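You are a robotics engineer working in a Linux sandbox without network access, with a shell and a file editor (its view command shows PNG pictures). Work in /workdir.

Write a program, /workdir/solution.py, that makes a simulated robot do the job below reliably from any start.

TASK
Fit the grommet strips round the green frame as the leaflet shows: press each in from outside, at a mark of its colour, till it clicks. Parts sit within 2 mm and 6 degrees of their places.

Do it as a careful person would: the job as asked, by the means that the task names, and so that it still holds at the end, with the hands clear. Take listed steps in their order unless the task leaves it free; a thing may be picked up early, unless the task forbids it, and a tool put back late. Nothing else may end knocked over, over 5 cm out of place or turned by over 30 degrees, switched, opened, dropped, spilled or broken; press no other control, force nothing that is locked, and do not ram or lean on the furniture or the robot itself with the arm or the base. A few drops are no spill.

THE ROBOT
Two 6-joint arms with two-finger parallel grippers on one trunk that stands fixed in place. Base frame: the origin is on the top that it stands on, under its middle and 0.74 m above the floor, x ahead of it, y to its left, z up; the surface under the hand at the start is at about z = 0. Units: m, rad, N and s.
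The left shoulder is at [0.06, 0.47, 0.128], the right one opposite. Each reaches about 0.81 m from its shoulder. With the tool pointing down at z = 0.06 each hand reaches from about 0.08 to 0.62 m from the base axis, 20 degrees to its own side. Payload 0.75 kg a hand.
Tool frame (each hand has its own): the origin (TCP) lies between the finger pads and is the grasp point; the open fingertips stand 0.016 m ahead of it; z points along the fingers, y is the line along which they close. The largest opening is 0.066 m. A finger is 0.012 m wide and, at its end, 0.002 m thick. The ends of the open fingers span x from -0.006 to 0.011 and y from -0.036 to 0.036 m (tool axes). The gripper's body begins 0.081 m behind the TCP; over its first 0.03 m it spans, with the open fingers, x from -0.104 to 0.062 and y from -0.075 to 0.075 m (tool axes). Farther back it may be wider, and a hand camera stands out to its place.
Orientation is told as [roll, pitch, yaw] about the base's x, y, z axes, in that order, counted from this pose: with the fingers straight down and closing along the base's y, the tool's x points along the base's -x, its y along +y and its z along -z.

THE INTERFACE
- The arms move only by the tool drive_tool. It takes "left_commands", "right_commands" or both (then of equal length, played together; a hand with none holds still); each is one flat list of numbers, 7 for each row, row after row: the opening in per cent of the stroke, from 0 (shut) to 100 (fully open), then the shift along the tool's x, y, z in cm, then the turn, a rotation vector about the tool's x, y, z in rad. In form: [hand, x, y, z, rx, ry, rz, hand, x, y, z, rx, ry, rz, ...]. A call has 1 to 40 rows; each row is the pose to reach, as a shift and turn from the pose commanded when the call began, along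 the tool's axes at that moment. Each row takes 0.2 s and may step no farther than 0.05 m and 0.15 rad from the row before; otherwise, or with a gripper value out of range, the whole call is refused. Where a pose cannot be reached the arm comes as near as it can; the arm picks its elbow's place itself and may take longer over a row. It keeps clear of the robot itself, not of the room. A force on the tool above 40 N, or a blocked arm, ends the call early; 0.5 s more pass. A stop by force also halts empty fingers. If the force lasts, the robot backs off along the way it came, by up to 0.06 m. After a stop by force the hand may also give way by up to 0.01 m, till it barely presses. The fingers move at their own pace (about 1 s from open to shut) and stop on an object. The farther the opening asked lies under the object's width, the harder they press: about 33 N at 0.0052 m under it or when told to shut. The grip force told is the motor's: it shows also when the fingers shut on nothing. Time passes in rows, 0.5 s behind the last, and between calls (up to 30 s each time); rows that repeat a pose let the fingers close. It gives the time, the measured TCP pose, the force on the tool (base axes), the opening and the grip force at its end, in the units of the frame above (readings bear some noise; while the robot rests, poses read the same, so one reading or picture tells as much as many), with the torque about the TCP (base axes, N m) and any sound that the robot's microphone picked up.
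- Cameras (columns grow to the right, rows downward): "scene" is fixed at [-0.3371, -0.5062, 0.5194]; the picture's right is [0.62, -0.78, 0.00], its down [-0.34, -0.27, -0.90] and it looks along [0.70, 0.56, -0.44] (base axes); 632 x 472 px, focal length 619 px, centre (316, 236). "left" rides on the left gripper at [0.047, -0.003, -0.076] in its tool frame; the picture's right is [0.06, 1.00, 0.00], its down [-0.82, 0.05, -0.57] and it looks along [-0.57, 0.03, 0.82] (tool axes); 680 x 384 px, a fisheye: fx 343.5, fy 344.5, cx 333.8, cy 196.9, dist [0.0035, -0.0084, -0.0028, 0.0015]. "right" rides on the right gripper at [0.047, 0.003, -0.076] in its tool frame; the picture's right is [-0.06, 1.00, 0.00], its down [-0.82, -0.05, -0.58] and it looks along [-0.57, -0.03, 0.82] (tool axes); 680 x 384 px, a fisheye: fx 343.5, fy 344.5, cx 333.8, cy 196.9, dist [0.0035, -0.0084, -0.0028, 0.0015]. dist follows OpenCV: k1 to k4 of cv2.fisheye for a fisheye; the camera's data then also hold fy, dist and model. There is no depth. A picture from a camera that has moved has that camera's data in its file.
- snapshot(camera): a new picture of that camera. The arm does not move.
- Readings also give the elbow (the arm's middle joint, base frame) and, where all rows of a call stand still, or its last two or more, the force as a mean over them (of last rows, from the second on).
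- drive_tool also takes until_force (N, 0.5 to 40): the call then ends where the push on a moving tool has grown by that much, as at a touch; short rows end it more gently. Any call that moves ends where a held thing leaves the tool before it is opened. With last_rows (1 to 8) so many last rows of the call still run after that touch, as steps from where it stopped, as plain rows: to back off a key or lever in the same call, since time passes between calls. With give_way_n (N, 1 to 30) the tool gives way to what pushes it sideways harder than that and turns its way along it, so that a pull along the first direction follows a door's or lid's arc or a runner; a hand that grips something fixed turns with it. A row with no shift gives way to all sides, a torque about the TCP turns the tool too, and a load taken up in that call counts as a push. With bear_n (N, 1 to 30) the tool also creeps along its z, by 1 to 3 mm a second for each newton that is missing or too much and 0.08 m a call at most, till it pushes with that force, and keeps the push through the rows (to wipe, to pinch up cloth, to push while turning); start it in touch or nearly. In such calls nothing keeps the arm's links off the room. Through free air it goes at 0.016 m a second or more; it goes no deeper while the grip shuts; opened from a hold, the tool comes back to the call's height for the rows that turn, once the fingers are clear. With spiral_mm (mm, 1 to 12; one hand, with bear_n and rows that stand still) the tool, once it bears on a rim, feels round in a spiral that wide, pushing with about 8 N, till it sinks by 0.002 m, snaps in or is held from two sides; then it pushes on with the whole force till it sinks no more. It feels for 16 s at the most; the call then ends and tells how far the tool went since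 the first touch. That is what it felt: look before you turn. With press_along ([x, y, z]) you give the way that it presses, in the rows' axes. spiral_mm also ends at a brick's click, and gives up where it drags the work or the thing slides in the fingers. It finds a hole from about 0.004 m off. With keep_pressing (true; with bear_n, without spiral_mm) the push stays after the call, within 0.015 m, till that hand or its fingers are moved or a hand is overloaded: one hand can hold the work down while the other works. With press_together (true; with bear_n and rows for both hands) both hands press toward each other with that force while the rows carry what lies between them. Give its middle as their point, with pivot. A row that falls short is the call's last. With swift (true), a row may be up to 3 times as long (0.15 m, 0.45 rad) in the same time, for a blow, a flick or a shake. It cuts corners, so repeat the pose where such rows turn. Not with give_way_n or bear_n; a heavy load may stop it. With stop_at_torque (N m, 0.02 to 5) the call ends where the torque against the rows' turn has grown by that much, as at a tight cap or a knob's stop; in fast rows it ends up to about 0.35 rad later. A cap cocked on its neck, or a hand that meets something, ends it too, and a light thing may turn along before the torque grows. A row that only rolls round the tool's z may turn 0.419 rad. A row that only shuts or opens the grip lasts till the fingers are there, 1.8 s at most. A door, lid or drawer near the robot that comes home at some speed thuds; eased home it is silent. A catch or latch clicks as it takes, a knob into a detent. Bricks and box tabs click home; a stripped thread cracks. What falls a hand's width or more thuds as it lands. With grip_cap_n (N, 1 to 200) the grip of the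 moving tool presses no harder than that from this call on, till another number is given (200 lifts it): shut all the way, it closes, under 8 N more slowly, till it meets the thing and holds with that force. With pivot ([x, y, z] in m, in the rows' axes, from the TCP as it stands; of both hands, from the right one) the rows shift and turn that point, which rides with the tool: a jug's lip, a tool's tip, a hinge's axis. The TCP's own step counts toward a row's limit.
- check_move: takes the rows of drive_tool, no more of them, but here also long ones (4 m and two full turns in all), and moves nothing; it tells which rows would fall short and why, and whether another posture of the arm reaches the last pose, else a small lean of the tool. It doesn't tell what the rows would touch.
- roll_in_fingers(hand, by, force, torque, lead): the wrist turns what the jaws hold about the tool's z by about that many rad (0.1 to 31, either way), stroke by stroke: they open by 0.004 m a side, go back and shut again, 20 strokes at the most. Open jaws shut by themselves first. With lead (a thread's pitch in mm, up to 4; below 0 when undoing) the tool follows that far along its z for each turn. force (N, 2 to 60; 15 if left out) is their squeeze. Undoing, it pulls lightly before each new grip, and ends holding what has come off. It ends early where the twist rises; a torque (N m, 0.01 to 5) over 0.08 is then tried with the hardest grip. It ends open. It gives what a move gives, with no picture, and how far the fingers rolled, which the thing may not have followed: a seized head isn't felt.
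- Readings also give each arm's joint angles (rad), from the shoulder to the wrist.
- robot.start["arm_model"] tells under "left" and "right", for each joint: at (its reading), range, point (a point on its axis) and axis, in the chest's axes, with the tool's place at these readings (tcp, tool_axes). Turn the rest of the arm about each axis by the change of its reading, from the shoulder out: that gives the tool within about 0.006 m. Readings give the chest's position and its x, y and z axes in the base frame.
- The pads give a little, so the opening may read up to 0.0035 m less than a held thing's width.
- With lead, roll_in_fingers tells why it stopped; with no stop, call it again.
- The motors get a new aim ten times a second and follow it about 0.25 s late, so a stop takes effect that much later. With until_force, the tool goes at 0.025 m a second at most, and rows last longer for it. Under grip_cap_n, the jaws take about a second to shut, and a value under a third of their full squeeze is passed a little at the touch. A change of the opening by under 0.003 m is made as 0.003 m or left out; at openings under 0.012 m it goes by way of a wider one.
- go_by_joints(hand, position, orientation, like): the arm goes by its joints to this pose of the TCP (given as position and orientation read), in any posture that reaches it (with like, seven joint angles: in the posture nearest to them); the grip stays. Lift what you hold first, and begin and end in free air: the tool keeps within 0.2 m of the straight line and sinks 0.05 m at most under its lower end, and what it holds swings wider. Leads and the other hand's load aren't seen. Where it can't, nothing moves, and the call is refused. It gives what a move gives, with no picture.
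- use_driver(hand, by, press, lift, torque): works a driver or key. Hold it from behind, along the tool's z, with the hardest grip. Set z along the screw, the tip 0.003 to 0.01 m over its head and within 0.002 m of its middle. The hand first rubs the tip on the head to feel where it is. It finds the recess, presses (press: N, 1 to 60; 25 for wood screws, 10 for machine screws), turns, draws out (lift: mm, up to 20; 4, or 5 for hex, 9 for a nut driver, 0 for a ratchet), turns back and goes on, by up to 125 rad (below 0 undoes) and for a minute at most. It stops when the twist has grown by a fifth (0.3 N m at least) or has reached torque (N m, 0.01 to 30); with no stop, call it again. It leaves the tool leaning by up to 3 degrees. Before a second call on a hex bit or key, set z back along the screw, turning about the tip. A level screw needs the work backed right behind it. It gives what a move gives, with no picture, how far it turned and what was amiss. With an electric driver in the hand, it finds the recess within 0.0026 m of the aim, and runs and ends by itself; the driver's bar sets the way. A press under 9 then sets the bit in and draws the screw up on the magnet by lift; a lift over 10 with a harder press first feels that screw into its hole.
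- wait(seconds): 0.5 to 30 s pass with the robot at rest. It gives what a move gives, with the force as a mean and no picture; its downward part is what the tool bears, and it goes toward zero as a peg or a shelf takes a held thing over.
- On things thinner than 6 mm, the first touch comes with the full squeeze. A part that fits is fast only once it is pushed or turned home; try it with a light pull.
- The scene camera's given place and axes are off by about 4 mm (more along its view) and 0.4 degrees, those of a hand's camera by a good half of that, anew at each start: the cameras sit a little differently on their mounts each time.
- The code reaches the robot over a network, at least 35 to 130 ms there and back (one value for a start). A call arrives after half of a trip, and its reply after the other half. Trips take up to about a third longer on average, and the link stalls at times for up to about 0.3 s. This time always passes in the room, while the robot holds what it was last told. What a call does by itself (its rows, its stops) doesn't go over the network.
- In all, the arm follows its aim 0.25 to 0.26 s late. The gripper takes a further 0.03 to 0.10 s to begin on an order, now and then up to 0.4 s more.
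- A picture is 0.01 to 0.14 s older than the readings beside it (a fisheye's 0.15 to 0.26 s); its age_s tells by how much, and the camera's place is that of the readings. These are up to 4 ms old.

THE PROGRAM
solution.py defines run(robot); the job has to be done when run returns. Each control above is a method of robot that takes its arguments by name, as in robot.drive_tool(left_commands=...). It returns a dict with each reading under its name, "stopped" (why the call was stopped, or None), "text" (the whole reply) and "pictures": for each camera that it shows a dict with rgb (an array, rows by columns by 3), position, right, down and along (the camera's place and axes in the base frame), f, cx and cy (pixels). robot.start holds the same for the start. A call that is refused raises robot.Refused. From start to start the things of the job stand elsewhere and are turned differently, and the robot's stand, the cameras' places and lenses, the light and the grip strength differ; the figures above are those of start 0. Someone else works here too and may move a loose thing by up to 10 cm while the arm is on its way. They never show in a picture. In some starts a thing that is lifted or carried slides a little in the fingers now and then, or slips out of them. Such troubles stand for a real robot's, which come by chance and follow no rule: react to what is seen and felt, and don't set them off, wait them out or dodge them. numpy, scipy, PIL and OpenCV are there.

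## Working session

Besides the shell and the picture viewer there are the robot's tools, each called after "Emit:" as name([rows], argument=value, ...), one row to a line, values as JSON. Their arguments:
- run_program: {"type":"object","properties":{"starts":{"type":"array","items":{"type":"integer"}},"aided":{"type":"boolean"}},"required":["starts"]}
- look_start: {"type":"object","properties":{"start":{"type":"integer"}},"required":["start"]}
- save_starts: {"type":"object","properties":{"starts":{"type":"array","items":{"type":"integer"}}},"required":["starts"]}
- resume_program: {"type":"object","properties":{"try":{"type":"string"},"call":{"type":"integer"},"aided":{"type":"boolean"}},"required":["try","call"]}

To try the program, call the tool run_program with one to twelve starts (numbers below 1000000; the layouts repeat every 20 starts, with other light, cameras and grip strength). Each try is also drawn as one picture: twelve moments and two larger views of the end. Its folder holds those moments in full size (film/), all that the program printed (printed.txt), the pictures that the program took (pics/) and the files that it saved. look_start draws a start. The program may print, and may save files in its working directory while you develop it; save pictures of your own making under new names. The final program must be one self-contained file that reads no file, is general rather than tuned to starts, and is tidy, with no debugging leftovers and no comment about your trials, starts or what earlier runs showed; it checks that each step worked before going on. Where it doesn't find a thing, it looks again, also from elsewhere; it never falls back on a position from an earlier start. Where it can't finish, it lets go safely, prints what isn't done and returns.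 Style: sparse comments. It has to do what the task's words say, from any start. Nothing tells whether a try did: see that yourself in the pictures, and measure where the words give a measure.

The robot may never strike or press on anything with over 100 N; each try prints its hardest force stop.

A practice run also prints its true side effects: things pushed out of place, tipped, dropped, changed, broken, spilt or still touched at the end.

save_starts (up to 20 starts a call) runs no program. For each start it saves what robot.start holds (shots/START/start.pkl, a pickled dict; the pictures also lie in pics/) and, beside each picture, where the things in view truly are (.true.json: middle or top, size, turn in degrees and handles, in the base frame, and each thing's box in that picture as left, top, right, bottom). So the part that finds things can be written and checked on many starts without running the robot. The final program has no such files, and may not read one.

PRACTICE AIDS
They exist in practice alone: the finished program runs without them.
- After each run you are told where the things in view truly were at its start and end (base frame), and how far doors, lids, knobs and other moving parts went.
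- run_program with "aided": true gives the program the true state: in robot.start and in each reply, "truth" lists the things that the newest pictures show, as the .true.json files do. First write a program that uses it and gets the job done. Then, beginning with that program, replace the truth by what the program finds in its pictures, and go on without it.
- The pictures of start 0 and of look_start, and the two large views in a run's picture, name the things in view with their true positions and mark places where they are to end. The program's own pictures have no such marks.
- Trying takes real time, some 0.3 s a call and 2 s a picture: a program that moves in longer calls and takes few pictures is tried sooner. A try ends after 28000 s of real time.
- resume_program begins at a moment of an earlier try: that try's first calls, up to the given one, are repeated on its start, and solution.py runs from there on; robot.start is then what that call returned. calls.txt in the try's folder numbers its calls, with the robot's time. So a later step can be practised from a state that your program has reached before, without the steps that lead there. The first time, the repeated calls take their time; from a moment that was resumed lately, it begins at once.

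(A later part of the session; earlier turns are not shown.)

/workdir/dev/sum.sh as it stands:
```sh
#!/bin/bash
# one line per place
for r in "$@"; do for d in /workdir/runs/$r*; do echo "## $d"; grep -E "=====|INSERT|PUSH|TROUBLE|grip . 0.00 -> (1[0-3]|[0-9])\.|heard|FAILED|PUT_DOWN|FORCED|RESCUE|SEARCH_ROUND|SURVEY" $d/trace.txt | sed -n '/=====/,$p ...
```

Emit:
run_program(starts=[51,68,74,66,63,77])

```text
start 51: the program ran to its end; ended at 1356 s after 623 calls; force stops 0; side effects: none; picture: runs/043_start51/film.png
truly, at the start (base frame, m): frame jig middle [0.34, 0.259, 0.049], turned -90.0 degrees; short grommet strip middle [0.255, -0.363, 0.013], turned -92.0 degrees; short grommet strip middle [0.258, -0.301, 0.013], turned -92.0 degrees; medium grommet strip middle [0.313, -0.366, 0.013], turned -92.0 degrees; medium grommet strip middle [0.316, -0.304, 0.013], turned -92.0 degrees; long grommet strip middle [0.371, -0.357, 0.013], turned -92.0 degrees; long grommet strip middle [0.374, -0.275, 0.013], turned -92.0 degrees; long grommet strip middle [0.378, -0.193, 0.013], turned -92.0 degrees; long grommet strip middle [0.416, -0.359, 0.013], turned -92.0 degrees; long grommet strip middle [0.419, -0.277, 0.013], turned -92.0 degrees; long grommet strip middle [0.423, -0.195, 0.013], turned -92.0 degrees; medium grommet strip middle [0.318, -0.242, 0.013], turned -92.0 degrees; medium grommet strip middle [0.321, -0.18, 0.013], turned -92.0 degrees; short grommet strip middle [0.26, -0.239, 0.013], turned -92.0 degrees; short grommet strip middle [0.263, -0.177, 0.013], turned -92.0 degrees; grommet strip board middle [0.326, -0.273, 0.006], turned -92.0 degrees
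truly, at the end (base frame, m): frame jig middle [0.34, 0.259, 0.049], turned -90.0 degrees; short grommet strip middle [0.271, 0.142, 0.085], turned -137.0 degrees; short grommet strip middle [0.377, 0.162, 0.085], turned 159.0 degrees; medium grommet strip middle [0.246, 0.107, 0.085], turned -115.0 degrees; medium grommet strip middle [0.235, 0.062, 0.085], turned -95.0 degrees; long grommet strip middle [0.238, 0.01, 0.085], turned -76.0 degrees; long grommet strip middle [0.368, -0.069, 0.085], turned 15.0 degrees; long grommet strip middle [0.415, -0.04, 0.085], turned 48.0 degrees; long grommet strip middle [0.441, 0.01, 0.085], turned 76.0 degrees; long grommet strip middle [0.312, -0.069, 0.085], turned -15.0 degrees; long grommet strip middle [0.264, -0.04, 0.085], turned -48.0 degrees; short grommet strip middle [0.303, 0.162, 0.085], turned -160.0 degrees; grommet strip board middle [0.326, -0.273, 0.006], turned -92.0 degrees; grommet leaflet middle [0.608, -0.037, 0.133], turned -90.0 degrees
calls 623 sim 1356.3 real 592 cpu 32 done 14 troubles 0

start 68: the program ran to its end; ended at 1662 s after 735 calls; force stops 0; side effects: none; picture: runs/043_start68/film.png
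truly, at the start (base frame, m): frame jig middle [0.34, 0.309, 0.049], turned -90.0 degrees; short grommet strip middle [0.258, -0.313, 0.013], turned -90.0 degrees; short grommet strip middle [0.258, -0.251, 0.013], turned -90.0 degrees; medium grommet strip middle [0.316, -0.313, 0.013], turned -90.0 degrees; medium grommet strip middle [0.316, -0.251, 0.013], turned -90.0 degrees; long grommet strip middle [0.373, -0.302, 0.013], turned -90.0 degrees; long grommet strip middle [0.373, -0.22, 0.013], turned -90.0 degrees; long grommet strip middle [0.373, -0.138, 0.013], turned -90.0 degrees; long grommet strip middle [0.418, -0.302, 0.013], turned -90.0 degrees; long grommet strip middle [0.418, -0.22, 0.013], turned -90.0 degrees; long grommet strip middle [0.418, -0.138, 0.013], turned -90.0 degrees; medium grommet strip middle [0.316, -0.189, 0.013], turned -90.0 degrees; medium grommet strip middle [0.316, -0.127, 0.013], turned -90.0 degrees; short grommet strip middle [0.258, -0.189, 0.013], turned -90.0 degrees; short grommet strip middle [0.258, -0.127, 0.013], turned -90.0 degrees; grommet leaflet middle [0.605, 0.062, 0.133], turned -89.0 degrees
truly, at the end (base frame, m): frame jig middle [0.34, 0.309, 0.049], turned -90.0 degrees; short grommet strip middle [0.303, 0.212, 0.085], turned -159.0 degrees; short grommet strip middle [0.271, 0.192, 0.085], turned -137.0 degrees; medium grommet strip middle [0.235, 0.112, 0.085], turned -95.0 degrees; medium grommet strip middle [0.246, 0.157, 0.085], turned -115.0 degrees; long grommet strip middle [0.416, 0.01, 0.085], turned 48.0 degrees; long grommet strip middle [0.441, 0.06, 0.085], turned 76.0 degrees; long grommet strip middle [0.312, -0.019, 0.085], turned -15.0 degrees; long grommet strip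 middle [0.264, 0.01, 0.085], turned -48.0 degrees; long grommet strip middle [0.368, -0.019, 0.085], turned 15.0 degrees; long grommet strip middle [0.239, 0.06, 0.085], turned -76.0 degrees; medium grommet strip middle [0.445, 0.112, 0.085], turned 95.0 degrees; medium grommet strip middle [0.434, 0.157, 0.085], turned 115.0 degrees; short grommet strip middle [0.377, 0.212, 0.085], turned 160.0 degrees; grommet strip board middle [0.325, -0.22, 0.006], turned -90.0 degrees; grommet leaflet middle [0.605, 0.062, 0.133], turned -89.0 degrees
calls 735 sim 1662.1 real 708 cpu 41 done 14 troubles 0

start 74: the program ran to its end; ended at 1657 s after 742 calls; force stops 0; side effects: none; picture: runs/043_start74/film.png
truly, at the start (base frame, m): frame jig middle [0.34, 0.309, 0.049], turned -90.0 degrees; short grommet strip middle [0.258, -0.313, 0.013], turned -90.0 degrees; short grommet strip middle [0.258, -0.251, 0.013], turned -90.0 degrees; medium grommet strip middle [0.316, -0.313, 0.013], turned -90.0 degrees; medium grommet strip middle [0.316, -0.251, 0.013], turned -90.0 degrees; long grommet strip middle [0.373, -0.302, 0.013], turned -90.0 degrees; long grommet strip middle [0.373, -0.22, 0.013], turned -90.0 degrees; long grommet strip middle [0.373, -0.138, 0.013], turned -90.0 degrees; long grommet strip middle [0.418, -0.302, 0.013], turned -90.0 degrees; long grommet strip middle [0.418, -0.22, 0.013], turned -90.0 degrees; long grommet strip middle [0.418, -0.138, 0.013], turned -90.0 degrees; medium grommet strip middle [0.316, -0.189, 0.013], turned -90.0 degrees; medium grommet strip middle [0.316, -0.127, 0.013], turned -90.0 degrees; short grommet strip middle [0.258, -0.189, 0.013], turned -90.0 degrees; short grommet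 strip middle [0.258, -0.127, 0.013], turned -90.0 degrees; grommet strip board middle [0.325, -0.22, 0.006], turned -90.0 degrees
truly, at the end (base frame, m): frame jig middle [0.34, 0.309, 0.049], turned -90.0 degrees; short grommet strip middle [0.303, 0.212, 0.085], turned -160.0 degrees; short grommet strip middle [0.271, 0.192, 0.085], turned -137.0 degrees; medium grommet strip middle [0.234, 0.112, 0.085], turned -95.0 degrees; medium grommet strip middle [0.434, 0.157, 0.085], turned 115.0 degrees; long grommet strip middle [0.312, -0.019, 0.085], turned -15.0 degrees; long grommet strip middle [0.441, 0.06, 0.085], turned 76.0 degrees; long grommet strip middle [0.264, 0.01, 0.085], turned -48.0 degrees; long grommet strip middle [0.415, 0.01, 0.085], turned 48.0 degrees; long grommet strip middle [0.238, 0.06, 0.085], turned -76.0 degrees; long grommet strip middle [0.368, -0.019, 0.085], turned 15.0 degrees; medium grommet strip middle [0.445, 0.112, 0.085], turned 95.0 degrees; medium grommet strip middle [0.246, 0.157, 0.085], turned -115.0 degrees; short grommet strip middle [0.377, 0.212, 0.085], turned 159.0 degrees; grommet strip board middle [0.325, -0.22, 0.006], turned -90.0 degrees; red towel middle [0.288, -0.698, 0.023], its own corners [[0.374, -0.681, 0.003], [0.332, -0.752, 0.003], [0.347, -0.774, 0.013], [0.167, -0.596, 0.011]], 23% lying open
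calls 742 sim 1657.3 real 687 cpu 36 done 14 troubles 0

start 66: the program ran to its end; ended at 1458 s after 637 calls; force stops 0; side effects: none; picture: runs/043_start66/film.png
truly, at the start (base frame, m): frame jig middle [0.36, 0.247, 0.049], turned -95.0 degrees; short grommet strip middle [0.255, -0.364, 0.013], turned -89.0 degrees; short grommet strip middle [0.254, -0.302, 0.013], turned -89.0 degrees; medium grommet strip middle [0.313, -0.363, 0.013], turned -89.0 degrees; medium grommet strip middle [0.312, -0.301, 0.013], turned -89.0 degrees; long grommet strip middle [0.37, -0.35, 0.013], turned -89.0 degrees; long grommet strip middle [0.369, -0.268, 0.013], turned -89.0 degrees; long grommet strip middle [0.367, -0.187, 0.013], turned -89.0 degrees; long grommet strip middle [0.415, -0.35, 0.013], turned -89.0 degrees; long grommet strip middle [0.414, -0.268, 0.013], turned -89.0 degrees; long grommet strip middle [0.412, -0.186, 0.013], turned -89.0 degrees; medium grommet strip middle [0.311, -0.239, 0.013], turned -89.0 degrees; medium grommet strip middle [0.31, -0.177, 0.013], turned -89.0 degrees; short grommet strip middle [0.253, -0.24, 0.013], turned -89.0 degrees; short grommet strip middle [0.252, -0.178, 0.013], turned -89.0 degrees; grommet strip board middle [0.321, -0.269, 0.006], turned -89.0 degrees
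truly, at the end (base frame, m): frame jig middle [0.36, 0.247, 0.049], turned -95.0 degrees; short grommet strip middle [0.315, 0.153, 0.085], turned -164.0 degrees; short grommet strip middle [0.281, 0.136, 0.085], turned -142.0 degrees; medium grommet strip middle [0.239, 0.059, 0.085], turned -99.0 degrees; medium grommet strip middle [0.441, 0.088, 0.085], turned 110.0 degrees; long grommet strip middle [0.411, -0.057, 0.085], turned 43.0 degrees; long grommet strip middle [0.361, -0.083, 0.085], turned 10.0 degrees; long grommet strip middle [0.44, -0.01, 0.085], turned 71.0 degrees; long grommet strip middle [0.238, 0.007, 0.085], turned -81.0 degrees; long grommet strip middle [0.305, -0.078, 0.085], turned -20.0 degrees; long grommet strip middle [0.26, -0.045, 0.085], turned -53.0 degrees; medium grommet strip middle [0.254, 0.103, 0.085], turned -119.0 degrees; medium grommet strip middle [0.449, 0.041, 0.085], turned 90.0 degrees; short grommet strip middle [0.389, 0.147, 0.085], turned 155.0 degrees; grommet strip board middle [0.321, -0.27, 0.006], turned -89.0 degrees; grommet leaflet middle [0.616, 0.021, 0.133], turned -89.0 degrees
calls 637 sim 1458.3 real 634 cpu 35 done 14 troubles 0

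start 63: the program ran to its end; ended at 1411 s after 653 calls; force stops 0; side effects: none; picture: runs/043_start63/film.png
truly, at the start (base frame, m): frame jig middle [0.29, 0.309, 0.049], turned -90.0 degrees; short grommet strip middle [0.233, -0.312, 0.013], turned -83.0 degrees; short grommet strip middle [0.226, -0.251, 0.013], turned -83.0 degrees; medium grommet strip middle [0.291, -0.305, 0.013], turned -83.0 degrees; medium grommet strip middle [0.283, -0.244, 0.013], turned -83.0 degrees; long grommet strip middle [0.346, -0.288, 0.013], turned -83.0 degrees; long grommet strip middle [0.336, -0.206, 0.013], turned -83.0 degrees; long grommet strip middle [0.327, -0.125, 0.013], turned -83.0 degrees; long grommet strip middle [0.391, -0.282, 0.013], turned -83.0 degrees; long grommet strip middle [0.381, -0.201, 0.013], turned -83.0 degrees; long grommet strip middle [0.371, -0.119, 0.013], turned -83.0 degrees; medium grommet strip middle [0.276, -0.182, 0.013], turned -83.0 degrees; medium grommet strip middle [0.268, -0.121, 0.013], turned -83.0 degrees; short grommet strip middle [0.218, -0.189, 0.013], turned -83.0 degrees; short grommet strip middle [0.211, -0.128, 0.013], turned -83.0 degrees; grommet strip board middle [0.289, -0.212, 0.006], turned -83.0 degrees
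truly, at the end (base frame, m): frame jig middle [0.29, 0.309, 0.049], turned -90.0 degrees; short grommet strip middle [0.221, 0.192, 0.085], turned -137.0 degrees; short grommet strip middle [0.253, 0.212, 0.085], turned -159.0 degrees; medium grommet strip middle [0.185, 0.112, 0.085], turned -95.0 degrees; medium grommet strip middle [0.384, 0.157, 0.085], turned 115.0 degrees; long grommet strip middle [0.189, 0.06, 0.085], turned -76.0 degrees; long grommet strip middle [0.391, 0.06, 0.085], turned 76.0 degrees; long grommet strip middle [0.366, 0.01, 0.085], turned 48.0 degrees; long grommet strip middle [0.214, 0.01, 0.085], turned -48.0 degrees; long grommet strip middle [0.318, -0.019, 0.085], turned 15.0 degrees; long grommet strip middle [0.262, -0.019, 0.085], turned -15.0 degrees; medium grommet strip middle [0.196, 0.157, 0.085], turned -115.0 degrees; medium grommet strip middle [0.395, 0.112, 0.085], turned 95.0 degrees; short grommet strip middle [0.327, 0.212, 0.085], turned 160.0 degrees; grommet strip board middle [0.289, -0.214, 0.006], turned -83.0 degrees; grommet leaflet middle [0.569, 0.046, 0.133], turned -90.0 degrees
calls 653 sim 1410.7 real 625 cpu 34 done 14 troubles 0

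start 77: the program ran to its end; ended at 1664 s after 763 calls; force stops 0; side effects: none; picture: runs/043_start77/film.png
truly, at the start (base frame, m): frame jig middle [0.34, 0.309, 0.049], turned -90.0 degrees; short grommet strip middle [0.258, -0.313, 0.013], turned -90.0 degrees; short grommet strip middle [0.258, -0.251, 0.013], turned -90.0 degrees; medium grommet strip middle [0.316, -0.313, 0.013], turned -90.0 degrees; medium grommet strip middle [0.316, -0.251, 0.013], turned -90.0 degrees; long grommet strip middle [0.373, -0.302, 0.013], turned -90.0 degrees; long grommet strip middle [0.373, -0.22, 0.013], turned -90.0 degrees; long grommet strip middle [0.373, -0.138, 0.013], turned -90.0 degrees; long grommet strip middle [0.418, -0.302, 0.013], turned -90.0 degrees; long grommet strip middle [0.418, -0.22, 0.013], turned -90.0 degrees; long grommet strip middle [0.418, -0.138, 0.013], turned -90.0 degrees; medium grommet strip middle [0.316, -0.189, 0.013], turned -90.0 degrees; medium grommet strip middle [0.316, -0.127, 0.013], turned -90.0 degrees; short grommet strip middle [0.258, -0.189, 0.013], turned -90.0 degrees; short grommet strip middle [0.258, -0.127, 0.013], turned -90.0 degrees; grommet strip board middle [0.325, -0.22, 0.006], turned -90.0 degrees
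truly, at the end (base frame, m): frame jig middle [0.34, 0.309, 0.049], turned -90.0 degrees; short grommet strip middle [0.302, 0.212, 0.085], turned -160.0 degrees; short grommet strip middle [0.27, 0.192, 0.085], turned -137.0 degrees; medium grommet strip middle [0.245, 0.157, 0.085], turned -115.0 degrees; medium grommet strip middle [0.234, 0.112, 0.085], turned -95.0 degrees; long grommet strip middle [0.414, 0.01, 0.085], turned -132.0 degrees; long grommet strip middle [0.367, -0.019, 0.085], turned 15.0 degrees; long grommet strip middle [0.263, 0.01, 0.085], turned -48.0 degrees; long grommet strip middle [0.44, 0.06, 0.085], turned 76.0 degrees; long grommet strip middle [0.311, -0.019, 0.085], turned -15.0 degrees; long grommet strip middle [0.238, 0.06, 0.085], turned -76.0 degrees; short grommet strip middle [0.377, 0.212, 0.085], turned 159.0 degrees; grommet strip board middle [0.325, -0.22, 0.006], turned -90.0 degrees; grommet leaflet middle [0.606, 0.07, 0.133], turned -93.0 degrees; red towel middle [0.288, -0.698, 0.023], its own corners [[0.374, -0.681, 0.003], [0.332, -0.752, 0.003], [0.347, -0.774, 0.013], [0.166, -0.596, 0.011]], 23% lying open
The black strip for hole 29: the strip has fallen out of its holes.
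calls 763 sim 1663.7 real 713 cpu 41 done 14 troubles 1
```

```bash
cd /workdir && ls runs | tail -20 && wc -l src/*.py && W=300 dev/sum.sh 043 | head -120
```

```text
038_start7
039_start21
039_start26
039_start28
039_start30
039_start32
039_start34
039_start35
039_start39
040_start34
041_start43
041_start47
041_start48
041_start51
043_start51
043_start63
043_start66
043_start68
043_start74
043_start77
  214 src/a_geometry.py
  401 src/b_vision.py
   66 src/c_chain.py
  296 src/d_arm.py
  662 src/e_job.py
  122 src/z_debug.py
 1761 total
## /workdir/runs/043_start51

22 51 black 23 v l P2.50 @0.38 *snap w12.60
71 163 black 29 r P3.00 *snap w12.40
103 235 black 35 r P2.20 *snap w12.40
135 294 black -35 r P2.15 *snap w12.40
165 358 black -29 r P2.12 *snap w12.40
195 422 black -23 r P8.81 P8.80 P2.13 *snap w12.40
241 511 yellow 17.50 v l P1.84 @0.30 *snap w11.50
286 614 yellow 12.50 v l P2.31 *snap w11.50
335 727 yellow -17.50 r P1.98 *snap w11.50
368 795 yellow -12.50 v l P1.73 *snap w11.50
416 902 red 8 v l P1.98 *snap w11.30
469 1020 red 4 v l P10.07 P2.20 *snap w11.30
523 1136 red -8 v l P2.08 *snap w11.30
574 1248 red -4 v l P2.38 *snap w11.30

## /workdir/runs/043_start63

24 53 black 23 v l P2.32 @0.07 *snap w12.50
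70 156 black 29 r P8.69 P7.63 P1.48 *snap w12.50
121 258 black 35 r P1.09 *snap w12.50
149 316 black -35 r P1.42 *snap w12.50
184 382 black -29 r P1.46 *snap w12.50
217 454 black -23 r P1.46 *snap w12.50
247 522 yellow 17.50 v l P1.71 *snap w11.50
298 634 yellow 12.50 v l P1.79 *snap w11.50
349 750 yellow -17.50 v v l P2.73 *snap w11.50
413 888 yellow -12.50 v l P2.29 *snap w11.80
461 992 red 8 v l P2.17 *snap w11.20
511 1104 red 4 v l P2.37 *snap w11.20
559 1206 red -8 v l P2.30 *snap w11.20
606 1302 red -4 v l P2.38 *snap w11.20

## /workdir/runs/043_start66

24 56 black 23 v l Pinf @0.45 P8.17 @0.45 P1.28 @0.38 *snap w12.20
91 202 black 29 SR r P1.58 *snap w12.50
130 294 black 35 r P0.82 *snap w12.50
158 354 black -35 r P1.19 *snap w12.50
189 423 black -29 r P1.34 *snap w12.50
221 496 black -23 r P1.71 *snap w12.50
251 563 yellow 17.50 v v l P2.54 @0.28 *snap w11.40
316 708 yellow 12.50 v l P1.74 @-0.04 *snap w11.40
362 818 yellow -17.50 r P1.91 *snap w11.80
392 887 yellow -12.50 v l P2.38 *snap w11.80
442 1000 red 8 v l P1.11 *snap w11.00
492 1120 red 4 v l P1.51 *snap w11.00
540 1234 red -8 v l P2.50 *snap w11.00
589 1343 red -4 v l P2.07 *snap w11.00

## /workdir/runs/043_start68

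24 57 black 23 v l P1.76 @0.24 *snap w12.50
75 176 black 29 v SR RESCUE w12.90 SR v l P2.46 @0.32 *snap w12.20
166 402 black 35 r P1.01 *snap w12.50
198 471 black -35 r P1.23 *snap w12.50
230 541 black -29 r P1.56 *snap w12.50
262 612 black -23 r P1.92 *snap w12.50
298 693 yellow 17.50 v l P10.13 @0.07 P2.19 @0.07 *snap w11.60
358 831 yellow 12.50 v l P2.78 @-0.10 *snap w11.60
415 960 yellow -17.50 v l P1.83 *snap w11.60
462 1067 yellow -12.50 v l P1.92 *snap w11.60
512 1173 red 8 v l P2.22 *snap w11.20
559 1283 red 4 v l P10.10 P2.43 *snap w11.20
620 1413 red -8 v l P1.58 *snap w11.20
677 1534 red -4 v l P9.59 P1.98 *snap w11.20

## /workdir/runs/043_start74

22 50 black 23 v l P2.07 @0.23 *snap w12.40
68 154 black 29 v l P7.72 @0.31 P1.26 @0.31 *snap w12.40
133 304 black 35 r P2.14 *snap w12.40
162 365 black -35 r P1.65 *snap w12.40
191 426 black -29 r P2.48 *snap w12.40
227 500 black -23 r P8.45 P1.96 *snap w12.60
271 599 yellow 17.50 v l P1.82 @0.06 *snap w11.80
319 714 yellow 12.50 v v l P2.26 *snap w11.30
385 867 yellow -17.50 v v l P10.63 P2.59 *snap w11.50
454 1009 yellow -12.50 v v l P2.21 *snap w11.80
523 1164 red 8 v l P1.84 *snap w11.10
578 1294 red 4 v l P2.19 *snap w11.10
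630 1414 red -8 v l P2.10 *snap w11.10
682 1525 red -4 v l P2.20 *snap w11.10

## /workdir/runs/043_start77

24 56 black 23 v l P1.92 @0.24 *snap w12.50
73 178 black 29 v l P3.35 @0.31 w8.60 w8.60 SR [the strip has fallen out of its holes] RESCUE SR v l P3.15 @0.31 *snap w12.50
193 449 black 35 r P10.66 P10.52 P10.93 P10.37 Pinf P2.61 *snap w12.50
246 549 black -35 r P2.18 *snap w12.50
276 609 black -29 r P1.97 *snap w12.50
310 675 black -23 SR r P0.47 P1.83 *snap w12.50
361 775 yellow 17.50 v l Pinf @0.06 P10.18 @0.06 P10.27 @0.06 P2.50 @0.06 *snap w11.60
422 909 yellow 12.50 v l P2.44 *snap w11.60
470 1021 yellow -17.50 v l P1.96 *snap w11.60
514 1114 yellow -12.50 v l P1.96 *snap w11.60
558 1210 red 8 v l P2.42 *snap w11.20
608 1324 red 4 v l P2.78 *snap w11.20
663 1443 red -8 v l P2.41 *snap w11.20
713 1555 red -4 v l P2.17 *snap w11.20
```

```bash
cd /workdir && cat src/e_job.py
```

```text
# ---------------------------------------------------------------- grips

def lattice(*axes):
    return np.array(list(itertools.product(*axes)), float)


# Points on the closed fingers, and on the gripper's rail, the block before it and the camera behind it.
FINGERS = np.array([(x, side * (2 + 0.45 * h), -h) for h in np.arange(0, 97, 8.0) for side in (1, -1)
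                    for x in np.linspace(-5 - 0.37 * h, 5 + 0.21 * h, 4)])
BODY = np.vstack([lattice(np.linspace(-42, 36, 7), np.linspace(-75, 75, 13), (-97, -127)),
                  lattice(np.linspace(-107, -54, 5), np.linspace(-28, 28, 5), (-100, -150)),
                  lattice((35, 48, 61), (-20, -7, 7, 20), (-86, -115))])


def racket_distance(points):
    """Least distance of points, in the frame's axes, from its head, its shaft and the vise."""
    x, y, z = points.T
    return min(RING.distance(points).min() - 5, np.where(y > 120, np.hypot(x, z) - 5, 99).min(),
               np.max([np.abs(x) - 50, np.abs(y - 220) - 40, z - 15], 0).min())


def grip_in_strip(kind, lean):
    """The fingertips on an upright strip's ends, so far back that they stay off the frame."""
    R = downward(0, lean)
    z = -2.6 + 2 * TIP_HALF_WIDTH * max(0.0, np.sin(-lean))
    at_top = SHAPE[kind].sag - 1.0 + 4.5 * max(0.0, lean + 0.15)
    corner = np.array([at_top - (HALF_HEIGHT - z) * np.tan(FRONT_SLOPE + lean), 0, z])
    return pose(corner + TIP_HALF_WIDTH * R[:, 0], R)


def attitude(strip):
    """Heading of the strip, and how far its pegs point below that."""
    ahead = unit(np.cross(strip[:3, 1], Z))
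    return angle_about(Z, X, ahead), np.arctan2(-strip[2, 0], strip[:3, 0] @ ahead)


def both_ways_up(strip):
    return sorted((strip, strip @ pose(R=turned(0, 0, np.pi))), key=lambda T: abs(attitude(T)[1]))


def underside(strip, kind):
    return apply(strip, SHAPE[kind].corners)[:, 2].min()


def fingertip_corners(tip):
    return apply(tip, np.outer([-1, 1], X) * TIP_HALF_WIDTH)


def low_corner_at(point, R):
    """The hand's pose with the lower corner of its fingertips at the point."""
    return pose(point + TIP_HALF_WIDTH * R[:, 0] * (1 if R[2, 0] > 0 else -1), R)


def grip_on(strip, kind, lean):
    """The hand's pose on a resting strip; the lean is counted from the strip's own upright."""
    floor = underside(strip, kind)
    if abs(attitude(strip)[1]) >= 0.7:
        middle = apply(strip, X * (SHAPE[kind].sag - THICKNESS / 2))
        return low_corner_at(np.r_[middle[:2], floor + 0.5], strip[:3, :3] @ downward(0, lean))
    tip = strip @ grip_in_strip(kind, lean)
    return shifted(tip, Z * max(0.0, floor + 2.0 - fingertip_corners(tip)[:, 2].min()))


def pinch_in_seat(kind, R, height):
    """The fingers astride frame and strip, with a corner between two pegs, whose tips stand out."""
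    toward_high_corner = np.sign(R[1, 0]) * (1 if R[2, 0] > 0 else -1)
    return low_corner_at(np.array([1.2, -toward_high_corner * (1.3 + kind % 2 * PITCH / 2), height]), R)


def lean_of(held):
    """The hand's lean against a strip, from the strip's pose in the hand."""
    return np.arctan2(-held[2, 0], -held[2, 2])


def finger_lead(held, kind):
    """How far the fingers' front edges stand ahead of their best place on the strip."""
    lean = np.clip(lean_of(held), -1, 1)
    return (inverse(held) - grip_in_strip(kind, lean))[:3, 3] @ turned(0, FRONT_SLOPE + lean) @ X


def well_held(held, kind, leeway=0.0):
    return (fingertip_corners(inverse(held))[:, 2].min() < 1.5 + leeway and lean_of(held) > -0.33 - 0.1 * leeway
            and abs(finger_lead(held, kind)) < 1.7 + leeway)


# ---------------------------------------------------------------- the job

HEADINGS = sorted(np.arange(-6, 6) * np.pi / 6, key=abs)


class Strip:
    """A loose strip; the higher its rank, the surer it is there and the sooner it is taken."""

    def __init__(self, kind, where, rank):
        self.kind, self.pose, self.rank = kind, where, rank
        self.span = 2 * HALF_LENGTH[kind]

    def points(self):
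        return apply(self.pose, SHAPE[self.kind].corners)


class Job:
    LEANS = (-0.15, -0.25, -0.05, 0.05, 0.15, 0.22, 0.29, 0.36, 0.43, 0.5, 0.57)
    NUDGES = ((0, 0), (0, 0.5), (0, 1.1), (0, -0.6), (0, 1.7), (0.7, 0.3), (-0.7, 0.3), (0, -1.2))

    # Depth aimed at, force and rise of each push, and the range of gaps at which it is made.
    PUSHES = ([(7, 5, rise, 7.2, 10) for rise in (0, 0.7, -0.7)] + [(1.5, 2, 0, -9, 7.2)]
              + [(2, 5, 0, 3.5, 7.2), (2, 5, -0.5, 4, 7.2), (2, 5, 0.5, 4, 7.2)])

    def __init__(self, robot):
        self.belief = Belief()
        self.left, self.right = self.arms = [Arm(robot, side, self.belief) for side in ("left", "right")]
        self.loose, self.board, self.entered = [], [], []
        self.hole_heights = []  # arm, place and how high the arm took itself to be with the pegs in
        self.knows_frame = False
        self.leaflet_foot = 165.0  # how far it stands at least behind the frame's middle

    def use(self, arm):
        for other in self.arms:
            if other is not arm:
                other.park()

    def seat(self, k):
        return self.belief.frame() @ RING.seat(k)

    # Room round the hand.

    def room(self, tip, opening, fingers=True):
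        """Distance from the frame and its jig, the table, the leaflet and the robot's stand."""
        spread_out = FINGERS + np.outer(np.sign(FINGERS[:, 1]), Y) * opening / 2
        body = apply(tip, BODY)
        world = np.vstack([body, apply(tip, spread_out)]) if fingers else body
        local = apply(inverse(self.belief.frame()), world)
        (x, y, _), height = local.T, world[:, 2]
        if ((np.abs(x) < 65) & (np.abs(y - 95) < 188) & (height < 9)).any():
            return -1.0
        return min(racket_distance(local), body[:, 2].min() - 15,
                   np.maximum(self.leaflet_foot + 0.45 * height - x, -300 - y).min(),
                   (np.hypot(*world.T[:2]) - np.interp(height, (90, 105), (48, 24))).min())

    def can_descend(self, arm, tip, opening, margin=6):
        heights = np.arange(0, Arm.TRAVEL_HEIGHT - tip[2, 3], 16)
        return (all(arm.solve(shifted(tip, Z * h), margin / 75) is not None for h in heights[[0, -1]])
                and all(self.room(shifted(tip, Z * h), opening) > margin for h in heights))

    def crowded(self, strip, tip, opening):
        """Whether the fingers would meet another loose strip."""
        others = [other.points() for other in self.loose if other is not strip]
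        x, y, z = apply(inverse(tip), np.vstack(others + [np.zeros((0, 3))])).T
        return ((np.abs(x) < 7 - 0.37 * z) & (np.abs(y) < opening / 2 + 5 - 0.45 * z)).any()

    # Looking.

    def look(self, arm, need_frame=False, leeway=0.0):
        """Takes a picture and learns from it what it shows of the frame and of a held strip."""
        picture, camera = arm.picture()
        if arm.load:
            self.see_held(arm, picture, leeway)
        if not self.see_frame(arm, picture, camera, need_frame) and need_frame:
            self.knows_frame = False
            raise Trouble("the frame is not seen where it was")
        return picture, camera()

    def hidden(self, arm, picture, frame):
        """The pixels in which fingers and strips cover the frame."""
        mask = np.zeros_like(picture.fingers)
        for kind, k in self.entered:
            picture.draw_strip(mask, frame @ RING.seat(k) @ pose(-X), kind)
        if arm.load:
            picture.draw_strip(mask, arm.tip_in_camera @ arm.held, arm.load.kind)
        return cv2.dilate(mask, np.ones((7, 7))) | picture.fingers

    def see_frame(self, arm, picture, camera, insist):
        def view(state):
            return inverse(camera(state)) @ self.belief.frame(state)

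        guess = view(self.belief.state)
        hidden = self.hidden(arm, picture, guess)
        if frame_edges(picture, hidden, guess, 2)[4].sum() < (10 if insist else 70):
            return False
        slope = self.belief.slope(view)
        for slack in (0, 4) if insist else (0,):
            fit = frame_fit(picture, hidden, guess, slope @ self.belief.loosened(slack) @ slope.T, slack > 0)
            if fit and (fit.share > 0.8 or slack or not insist):
                self.belief.loosen_frame(slack)
                self.belief.absorb(view, slope, fit)
                return True
        return False

    def see_held(self, arm, picture, leeway):
        """Updates the held strip's pose, if it has shifted by more than `leeway` pixels."""
        view, guess = StripView(picture, arm.load.kind), arm.tip_in_camera @ arm.gripped
        fit = view.fit(guess, spread(1.0, 0.5, 1.0, 0.015, 0.04, 0.015))
        if fit.share < 0.7:
            seeds = [guess @ pose(R=turned(0, pitch)) for pitch in np.arange(-0.6, 0.61, 0.15)]
            fits = view.search(seeds, 22, lambda T: spread(1.5, 0.5, 1.5, 0.015, 0.08, 0.015))
            slid = max(fits, key=lambda r: r[0] + 0.35 * r[1].share)[1]
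            if slid.share > fit.share + 0.15:
                fit, arm.gripped = slid, inverse(arm.tip_in_camera) @ slid.pose
        if fit.share < 0.4:
            raise Trouble("the strip is not seen between the fingers")
        now, before = (picture.project(T, view.shape.corners) for T in (fit.pose, arm.tip_in_camera @ arm.held))
        if np.linalg.norm(now - before, axis=1).max() > leeway:
            arm.held = inverse(arm.tip_in_camera) @ fit.pose

    def looks_entered(self, arm, k):
        """Whether the strip has neither turned in the fingers nor pushed the frame before it."""
        picture, strip = arm.picture()[0], arm.tip_in_camera @ arm.held
        pushed = strip @ pose(X * PEG_LENGTH) @ inverse(RING.seat(k))
        fit = frame_fit(picture, self.hidden(arm, picture, pushed), pushed, spread(1, 1, 1, 0.002, 0.002, 0.004), False)
        if fit and fit.share > 0.75:
            return False
        view = StripView(picture, arm.load.kind)
        points, _, _, offset, weight = view.edges(strip, 6)
        return np.average(np.abs(offset) < 4.5, weights=weight * ~view.shape.on_peg(points) + 1e-6) > 0.55

    def see_strips(self, picture, camera, kinds, least=SURE):
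        found = []
        for kind in kinds:
            for place in strip_blobs(picture, camera, kind):
                if self.in_sight(camera[:3, 3], place):
                    where, likeness = resting_strip(picture, camera, kind, place, np.arange(24) * np.pi / 12, 5)
                    if likeness > least and self.on_open_table(where[:3, 3]):
                        found.append(Strip(kind, where, likeness))
        return found

    def in_sight(self, eye, place, margin=3):
        return racket_distance(apply(inverse(self.belief.frame()), np.linspace(eye, place, 60))) > margin

    def on_open_table(self, place):
        x, y, _ = apply(inverse(self.belief.frame()), place)
        return x < 200 and np.hypot(*place[:2]) > 45 and not (abs(x) < 45 and 180 < y < 260)

    def note(self, strips):
        for strip in strips:
            self.loose = [other for other in self.loose if other.kind != strip.kind
                          or np.linalg.norm((other.pose - strip.pose)[:2, 3]) > 16] + [strip]

    def view_from(self, arm, x, y, z, yaw):
        self.use(arm)
        arm.travel(pose([x, y, z], downward(yaw)))

    def find_frame(self):
        views = [(self.left, 320, 110, 0), (self.left, 260, 200, -0.5), (self.right, 320, -90, 0.8),
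                 (self.left, 400, 200, -0.5), (self.right, 340, -250, 0)]
        for arm, x, y, yaw in views:
            arm.opening = STROKE
            self.view_from(arm, x, y, 235, yaw)
            picture, camera = arm.picture()
            frame = search_frame(picture, camera())
            if frame is not None:
                self.belief.place_frame(frame)
                self.knows_frame = self.see_frame(arm, picture, camera, True)
                if self.knows_frame:
                    return
        raise Trouble("the frame was not found")

    def learn_arm(self, arm, places):
        """Looks at the frame from over these places, so that the arm's errors become known."""
        self.use(arm)
        seen = 0
        for k, height in places:
            seat = self.seat(k)
            arm.travel(seat @ pose([-10, 0, height], downward(0, -0.15)))
            picture, camera = arm.picture()
            seen += self.see_frame(arm, picture, camera, False)
        if seen < 2 or not arm.knows_fingertips:
            raise Trouble(f"the {arm.side} camera does not make out the frame and the fingers")

    def survey(self, kinds, enough, least=SURE):
        """Looks the table over, view by view, until enough strips are known."""
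        left, right = self.arms
        views = [(right, 250, -230, 0), (right, 370, -230, 0), (right, 190, -90, 0.3), (right, 350, -70, 0.3),
                 (right, 300, -90, 1.6), (right, 190, -250, -0.5), (right, 330, -380, 0), (right, 470, -300, 0),
                 (left, 290, 110, -0.3), (left, 390, 130, -0.3), (left, 170, 120, -0.3), (left, 330, 230, -1.6),
                 (left, 220, 200, -1.6), (left, 400, 260, -0.8), (left, 220, 260, 0.3), (left, 330, 130, 1.2)]
        for arm, x, y, yaw in views:
            self.view_from(arm, x, y, 150, yaw)
            self.note(self.see_strips(*self.look(arm), kinds, least))
            if sum(strip.kind in kinds for strip in self.loose) >= enough:
                return

    # Planning.

    def insertion_fits(self, arm, held, k, spare):
        poses = [self.seat(k) @ pose([x, 0, z]) @ inverse(held) for x, z in ((-26, 26), (-26, 0), (0, 0))]
        return all(arm.solve(T, spare) is not None and self.room(T, 0, False) > 0 for T in poses)

    def ways_to_insert(self, kind, k):
        """Arms and leans that serve this place, the best first."""
        def cost(way):
            arm, lean = way
            bend = arm.reach(self.seat(k) @ grip_in_strip(kind, lean))[2] - arm.chain.straight
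            return abs(lean + 0.15) + max(0, lean - 0.3) + max(0, 0.9 - bend) + 0.35 * (arm is self.left)

        for spare in (0.12, 0.06):
            ways = [(arm, lean) for arm in self.arms for lean in self.LEANS
                    if self.insertion_fits(arm, inverse(grip_in_strip(kind, lean)), k, spare)]
            if ways:
                return sorted(ways, key=cost)
        raise Trouble("no arm reaches the place")

    def plan_grip(self, strip, ways):
        """An arm, the strip's way up and a lean to take it by its ends: one of the ways if it can be."""
        turns = [T for T in both_ways_up(strip.pose) if abs(attitude(T)[1]) < 2.1]
        direct = [(arm, turns[0], lean) for arm, lean in ways if abs(lean + attitude(turns[0])[1]) < 0.7]
        others = [(arm, T, lean - attitude(T)[1]) for arm in self.arms[::-1] for T in turns
                  for lean in np.arange(-0.75, 0.56, 0.1)]
        for arm, T, lean in direct + sorted(others, key=lambda other: abs(other[2] + 0.15)):
            tip = grip_on(T, strip.kind, lean)
< truncated lines 311-349 >
...nd((shifted(down, -Z * underside(down, kind)), pose(spot + Z * HALF_HEIGHT, turned(yaw))))
        demands = [*itertools.product((14, 9), ways[:3]), *itertools.product((7,), ways + [(arm, -0.15)])]
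        for margin, (taker, lean) in demands:
            for down, upright in choices:
                if (self.can_descend(taker, grip_on(upright, kind, lean), opening, margin)
                        and self.can_descend(arm, down @ inverse(arm.held), opening, margin)):
                    return down, upright
        raise Trouble("there is no free spot to put the strip down")

    def plan_pinch(self, kind, k):
        ways = [(abs(abs(lean) - 0.4) + 0.06 * (lean > 0) + 0.25 * arm.parked, arm, yaw, lean) for arm in self.arms
                for yaw in (np.pi / 2, -np.pi / 2) for lean in np.arange(-0.5, 0.51, 0.1)]
        for _, arm, yaw, lean in sorted(ways, key=lambda way: way[0]):
            poses = [self.seat(k) @ pinch_in_seat(kind, downward(yaw, lean), z) for z in (-2, 26)]
            if all(arm.solve(T, 0.1) is not None and self.room(T, 0, False) > 5 for T in poses):
                return arm, downward(yaw, lean), 3.4 - 4.5 * abs(lean)
        raise Trouble("no arm reaches over the strip")

    # Handling.

    def spot_again(self, arm, strip):
        """The strip's pose from a new picture, or None if it does not lie about as expected."""
        headings = attitude(strip.pose)[0] + np.array([-0.15, 0, 0.15])
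        where, likeness = resting_strip(*self.look(arm), strip.kind, strip.pose[:3, 3], headings, 42)
        return where if likeness > 0.47 else None

    def search_round(self, arm, kind, place):
        """Looks down on the table round a place where a strip has gone missing."""
        known = [strip.pose[:2, 3] for strip in self.loose if strip.kind == kind]
        for yaw, back in ((0, 0), (0, 70), (0, -70), (1.5, 0), (-1.5, 0)):
            heading = yaw + angle_about(Z, X, place - arm.chain.shoulder)
            self.view_from(arm, *(place - turned(heading) @ X * (20 + back))[:2], 135, heading)
            found = [strip for strip in self.see_strips(*self.look(arm), [kind])
                     if np.linalg.norm(strip.pose[:2, 3] - place[:2]) < 150
                     and all(np.linalg.norm(strip.pose[:2, 3] - other) > 16 for other in known)]
            self.note(found)
            for strip in found:
                strip.rank += 0.5
            if found:
                return

    def pick(self, strip, ways):
        """Takes the strip by its ends, unless it turns out to lie otherwise than planned."""
        plan = self.plan_grip(strip, ways) if strip.rank > SURE else None
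        if plan is None:
            return self.rescue(strip)
        arm, strip.pose, lean = plan
        self.use(arm)

        def grip(up):
            return shifted(grip_on(strip.pose, strip.kind, lean), Z * up)

        arm.opening = strip.span + 14
        arm.travel(grip(30))
        approach = Approach(arm, grip(15), grip(0))
        approach.come(grip(18))
        planned = strip.pose
        for _ in range(3):
            where = self.spot_again(arm, strip)
            if where is None:
                self.loose.remove(strip)
                return self.search_round(arm, strip.kind, strip.pose[:3, 3])
            strip.pose = where
            if np.linalg.norm(to_vector(inverse(planned) @ where) / [14, 14, 14, 0.25, 0.25, 0.25]) > 1:
                return
            near = approach.miss(grip(15)) < 5
            approach.settle(grip(15), 1.0)
            if near:
                break
        approach.land(grip(0))
        arm.grip(0)
        self.loose.remove(strip)
        if not arm.grips(strip):
            arm.grip(strip.span + 14)
            return self.search_round(arm, strip.kind, strip.pose[:3, 3])
        held = inverse(arm.tip()) @ strip.pose
        arm.load = strip
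        arm.held = arm.gripped = pose(held[:3, 3] * [1, 0, 1], downward(0, lean_of(held)).T)
        arm.lift(strip.pose[2, 3] + 25)
        self.look(arm)

    def rescue(self, strip):
        """Takes a strip that lies awkwardly anyhow, and moves it to the bare table."""
        self.loose.remove(strip)
        arm, tip, opening = self.plan_rescue(strip)
        self.use(arm)
        arm.opening = opening
        arm.travel(tip @ pose(-Z * 70))
        arm.follow([arm.near(tip @ pose(-Z * back)) for back in (50, 32)])
        approach = Approach(arm, tip @ pose(-Z * 18), tip)
        approach.settle(tip @ pose(-Z * 20), 1.5)
        where, place = self.spot_again(arm, strip), strip.pose[:3, 3]
        moved = np.zeros(3) if where is None else where[:3, 3] - place
        eye = (arm.tip() @ inverse(arm.tip_in_camera))[:3, 3]
        gone = where is None and strip.rank > SURE and self.in_sight(eye, place, 10)
        if not gone and np.linalg.norm(moved) < 14:
            tip, strip.pose = shifted(tip, moved), shifted(strip.pose, moved)
            approach.settle(tip @ pose(-Z * 18), 1.5)
            approach.advance(tip)
            arm.grip(0)
        arm.follow([arm.near(tip @ pose(-Z * back)) for back in (20, 35, 50, 70)], step=12.0)
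        if 1.5 < arm.width() < opening - 4:
            place, tip = self.plan_drop(arm, strip, tip)
            arm.travel(shifted(tip, Z * 25))
            approach = Approach(arm, shifted(tip, Z * 12), tip)
            approach.come(shifted(tip, Z * 16))
            approach.advance(tip)
        arm.grip(opening)
        self.search_round(arm, strip.kind, place)

    def plan_drop(self, arm, strip, grip):
        """A spot on the bare table, and the hand's pose that leaves the strip there fit to be taken by its ends."""
        heading = attitude(both_ways_up(strip.pose)[0])[0]
        foot = pose([*strip.pose[:2, 3], underside(strip.pose, strip.kind)], turned(heading))
        for spot, yaw in itertools.product(self.free_spots(), HEADINGS):
            tip = pose(spot, turned(yaw)) @ inverse(foot) @ grip
            outcomes = (Strip(strip.kind, pose(spot + Z * HALF_HEIGHT, turned(yaw + off)), 1) for off in (-0.4, 0.4))
            if self.can_descend(arm, tip, 50) and all(self.plan_grip(outcome, []) for outcome in outcomes):
                return spot, tip
        raise Trouble("there is no free spot to put the strip down")

    def put_down(self, arm, ways):
        strip = arm.load
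        down, upright = self.plan_relay(arm, ways)
        arm.travel(shifted(down @ inverse(arm.held), Z * 28))
        with contextlib.suppress(Trouble):
            self.look(arm)
        tip = down @ inverse(arm.held)
        approach = Approach(arm, shifted(tip, Z * 12), tip)
        approach.come(shifted(tip, Z * 18))
        approach.advance(shifted(tip, Z * -2.0))
        arm.load, strip.pose, strip.rank = None, upright, 2.0
        self.note([strip])
        arm.grip(strip.span + 14)
        arm.lift(40)

    def fetch(self, kind, k):
        """Gets a strip into a hand, held so that it can go in at the place; gives that arm."""
        ways = self.ways_to_insert(kind, k)
        for _ in range(10):
            arm = next((arm for arm in self.arms if arm.load), None)
            if arm is None:
                for least in (SURE, DOUBTFUL):
                    if not any(strip.kind == kind for strip in self.loose):
                        self.survey([kind], 1, least)
                strips = [strip for strip in self.loose if strip.kind == kind]
                if not strips:
                    raise Missing(f"no loose {COLOUR[kind]} strip was found")
                self.pick(max(strips, key=lambda strip: strip.rank), ways)
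            elif arm.load.kind == kind and well_held(arm.held, kind) and self.insertion_fits(arm, arm.held, k, 0.04):
                return arm
            else:
                self.put_down(arm, ways)
        raise Trouble("the strip could not be taken in a good grip")

    def insert(self, arm, k):
        """Slides the pegs into their holes and lets go."""
        kind = arm.load.kind
        pegs = SHAPE[kind].tips.mean(0)

        def in_line():
            return (self.seat(k) @ inverse(arm.held))[:3, :3]

        def hand(x, y=0.0, z=0.0):
            return pose(apply(self.seat(k), pegs + [x, y, z]) - axes @ apply(arm.held, pegs), axes)

        self.left.clicked = self.right.clicked = False
        axes, eye = in_line(), inverse(arm.tip_in_camera @ arm.held)[:3, 3]
        arm.travel(hand(22 + 34 * eye[0] / eye[2], 0, 34))
        self.look(arm, True)
        axes = in_line()
        arm.follow([arm.near(hand(-24, 0, 32)), arm.reach(hand(-26))])
        approach = Approach(arm, hand(-13), hand(-2))
        approach.come(hand(-18))
        nearby = [z for other, place, z in self.hole_heights if other is arm and abs(place - k) < 7]
        pushes_in = 0
        for nudge in self.NUDGES + np.array([0, 0.15 + 0.6 * nearby[-1] if nearby else 0.45]):
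            for _ in range(4):
                aimed = hand(-13, *nudge)
                approach.come(aimed)
                self.look(arm, True, leeway=1.5)
                if not well_held(arm.held, kind, 1.0):
                    raise Trouble("the strip has slid in the fingers")
                tips = apply(arm.held, SHAPE[kind].tips)
                if (np.abs(rotation_vector(axes.T @ in_line())) > [0.015, 0.04, 0.025]).any():
                    axes = in_line()
                elif approach.miss(hand(-13, *nudge), tips) < 1.0 and approach.miss(aimed, tips) < 1.2:
                    break
            entered = self.push_in(approach, lambda x: hand(x, *nudge)) < 4
            pushes_in += entered
            if entered and (pushes_in > 3 or self.looks_entered(arm, k)):
                self.hole_heights.append((arm, k, apply(arm.tip() @ arm.held, pegs)[2] - FRAME_HEIGHT))
                self.entered.append((kind, k))
                opening, arm.load = arm.load.span + 18, None
                arm.grip(opening)
                here, out = arm.tip(), -self.seat(k)[:3, 0]
                arm.follow([arm.near(shifted(here, 3 * out + Z * up)) for up in (10, 24)], approach.trim, step=8.0)
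                return
            approach.come(hand(-16))
        raise Trouble("the pegs did not find their holes")

    def push_in(self, approach, hand):
        """Pushes lightly, so as not to shift the jig, and gives the gap that is left."""
        gap = approach.advance(hand(-6)) + 6
        for depth, force, rise, narrowest, widest in self.PUSHES:
            if narrowest < gap < widest and approach.miss(hand(-gap)) < 2.5:
                gap = approach.press(hand(-depth), force, rise) + depth
        approach.relax()
        self.belief.loosen_frame(0.4)
        return gap if approach.miss(hand(-gap)) < 2.5 else np.inf

    def press_home(self, kind, k):
        """Squeezes the strip against the frame from outside until it clicks."""
        arm, R, height = self.plan_pinch(kind, k)
        self.use(arm)

        def hand(z):
            return self.seat(k) @ pinch_in_seat(kind, R, z)

        arm.opening, empty = 32, 0
        arm.travel(hand(26), FRAME_HEIGHT + 30 if np.hypot(*(arm.tip() - hand(0))[:2, 3]) < 45 else Arm.TRAVEL_HEIGHT)
        for _ in range(6):
            if self.left.clicked or self.right.clicked:
                return
            approach = Approach(arm, hand(14), hand(0))
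            approach.come(hand(17))
            self.look(arm, True)
            approach.settle(hand(15), 1.0)
            approach.land(hand(height))
            arm.grip(0)
            width = arm.width()
            arm.grip(32)
            self.belief.loosen_frame(0.7)
            arm.lift(FRAME_HEIGHT + 24)
            # A wide grip has borne on the pegs' tips, a narrow one has slipped off or found no strip.
            height += 0.8 if width > 12 else -1.5
            empty += width < 9.3
            if empty == 2 and not arm.clicked:
                self.entered.remove((kind, k))
                self.search_round(arm, kind, self.seat(k)[:3, 3])
                raise Trouble("the strip has fallen out of its holes")
        if not arm.clicked:
            raise Trouble("the strip did not click")

    def clear_hands(self, ways):
        """Backs off, puts down what is held, and looks for a strip that has left the fingers."""
        for arm in self.arms:
            here = arm.tip()
            local = apply(inverse(self.belief.frame()), here[None, :3, 3])
            if RING.distance(local)[0] < 22 and arm.load:
                arm.follow([arm.near(shifted(here, -(here @ arm.held)[:3, 0] * 16))], step=6.0)
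            elif not arm.load and arm.opening == 0:
                arm.grip(max(arm.width() + 12, 32))
            if local[0, 2] < -20 and racket_distance(local * [1, 1, 0]) < 30:
                arm.follow([arm.near(here @ pose(-Z * back)) for back in (20, 45, 70)], step=12.0)
            arm.lift(Arm.TRAVEL_HEIGHT)
            if arm.load:
                arm.grip(0)
                if arm.width() > 1.5:
                    self.put_down(arm, ways)
                else:
                    kind, arm.load, arm.opening = arm.load.kind, None, STROKE
                    self.search_round(arm, kind, here[:3, 3])

    def fit_strip(self, kind, k):
        for _ in range(8):
            try:
                if not self.knows_frame:
                    self.find_frame()
                if (kind, k) not in self.entered:
                    self.insert(self.fetch(kind, k), k)
                self.press_home(kind, k)
                return True
            except Trouble as trouble:
                print(f"The {COLOUR[kind]} strip for hole {k}: {trouble}.")
                if isinstance(trouble, Missing):
                    return False
            for _ in range(3):
                with contextlib.suppress(Trouble):
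                    self.clear_hands(self.ways_to_insert(kind, k))
                    break
        return False

    def prepare(self):
        self.find_frame()
        self.learn_arm(self.left, ((-17.5, 110), (-23, 60), (-4, 60), (12.5, 60)))
        self.learn_arm(self.right, ((-29, 110), (35, 60), (-23, 60)))
        self.survey(list(COLOUR), len(RING.mark_arcs))
        self.board = [strip.pose[:3, 3] for strip in self.loose]
        for place in self.board:
            self.leaflet_foot = max(self.leaflet_foot, apply(inverse(self.belief.frame()), place)[0] + 35)

    def finish(self):
        with contextlib.suppress(Trouble):
            self.clear_hands([])
        for arm in self.arms:
            with contextlib.suppress(Trouble):
                arm.park()


def run(robot):
    job, done = Job(robot), []
    for _ in range(3):
        try:
            job.prepare()
        except Trouble as trouble:
            print(f"Getting ready: {trouble}.")
        else:
            done = [place for place in PLACES if job.fit_strip(*place)]
            break
    job.finish()
    for kind, k in PLACES:
        if (kind, k) not in done:
            print(f"Not done: the {COLOUR[kind]} strip at hole {k}.")
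```

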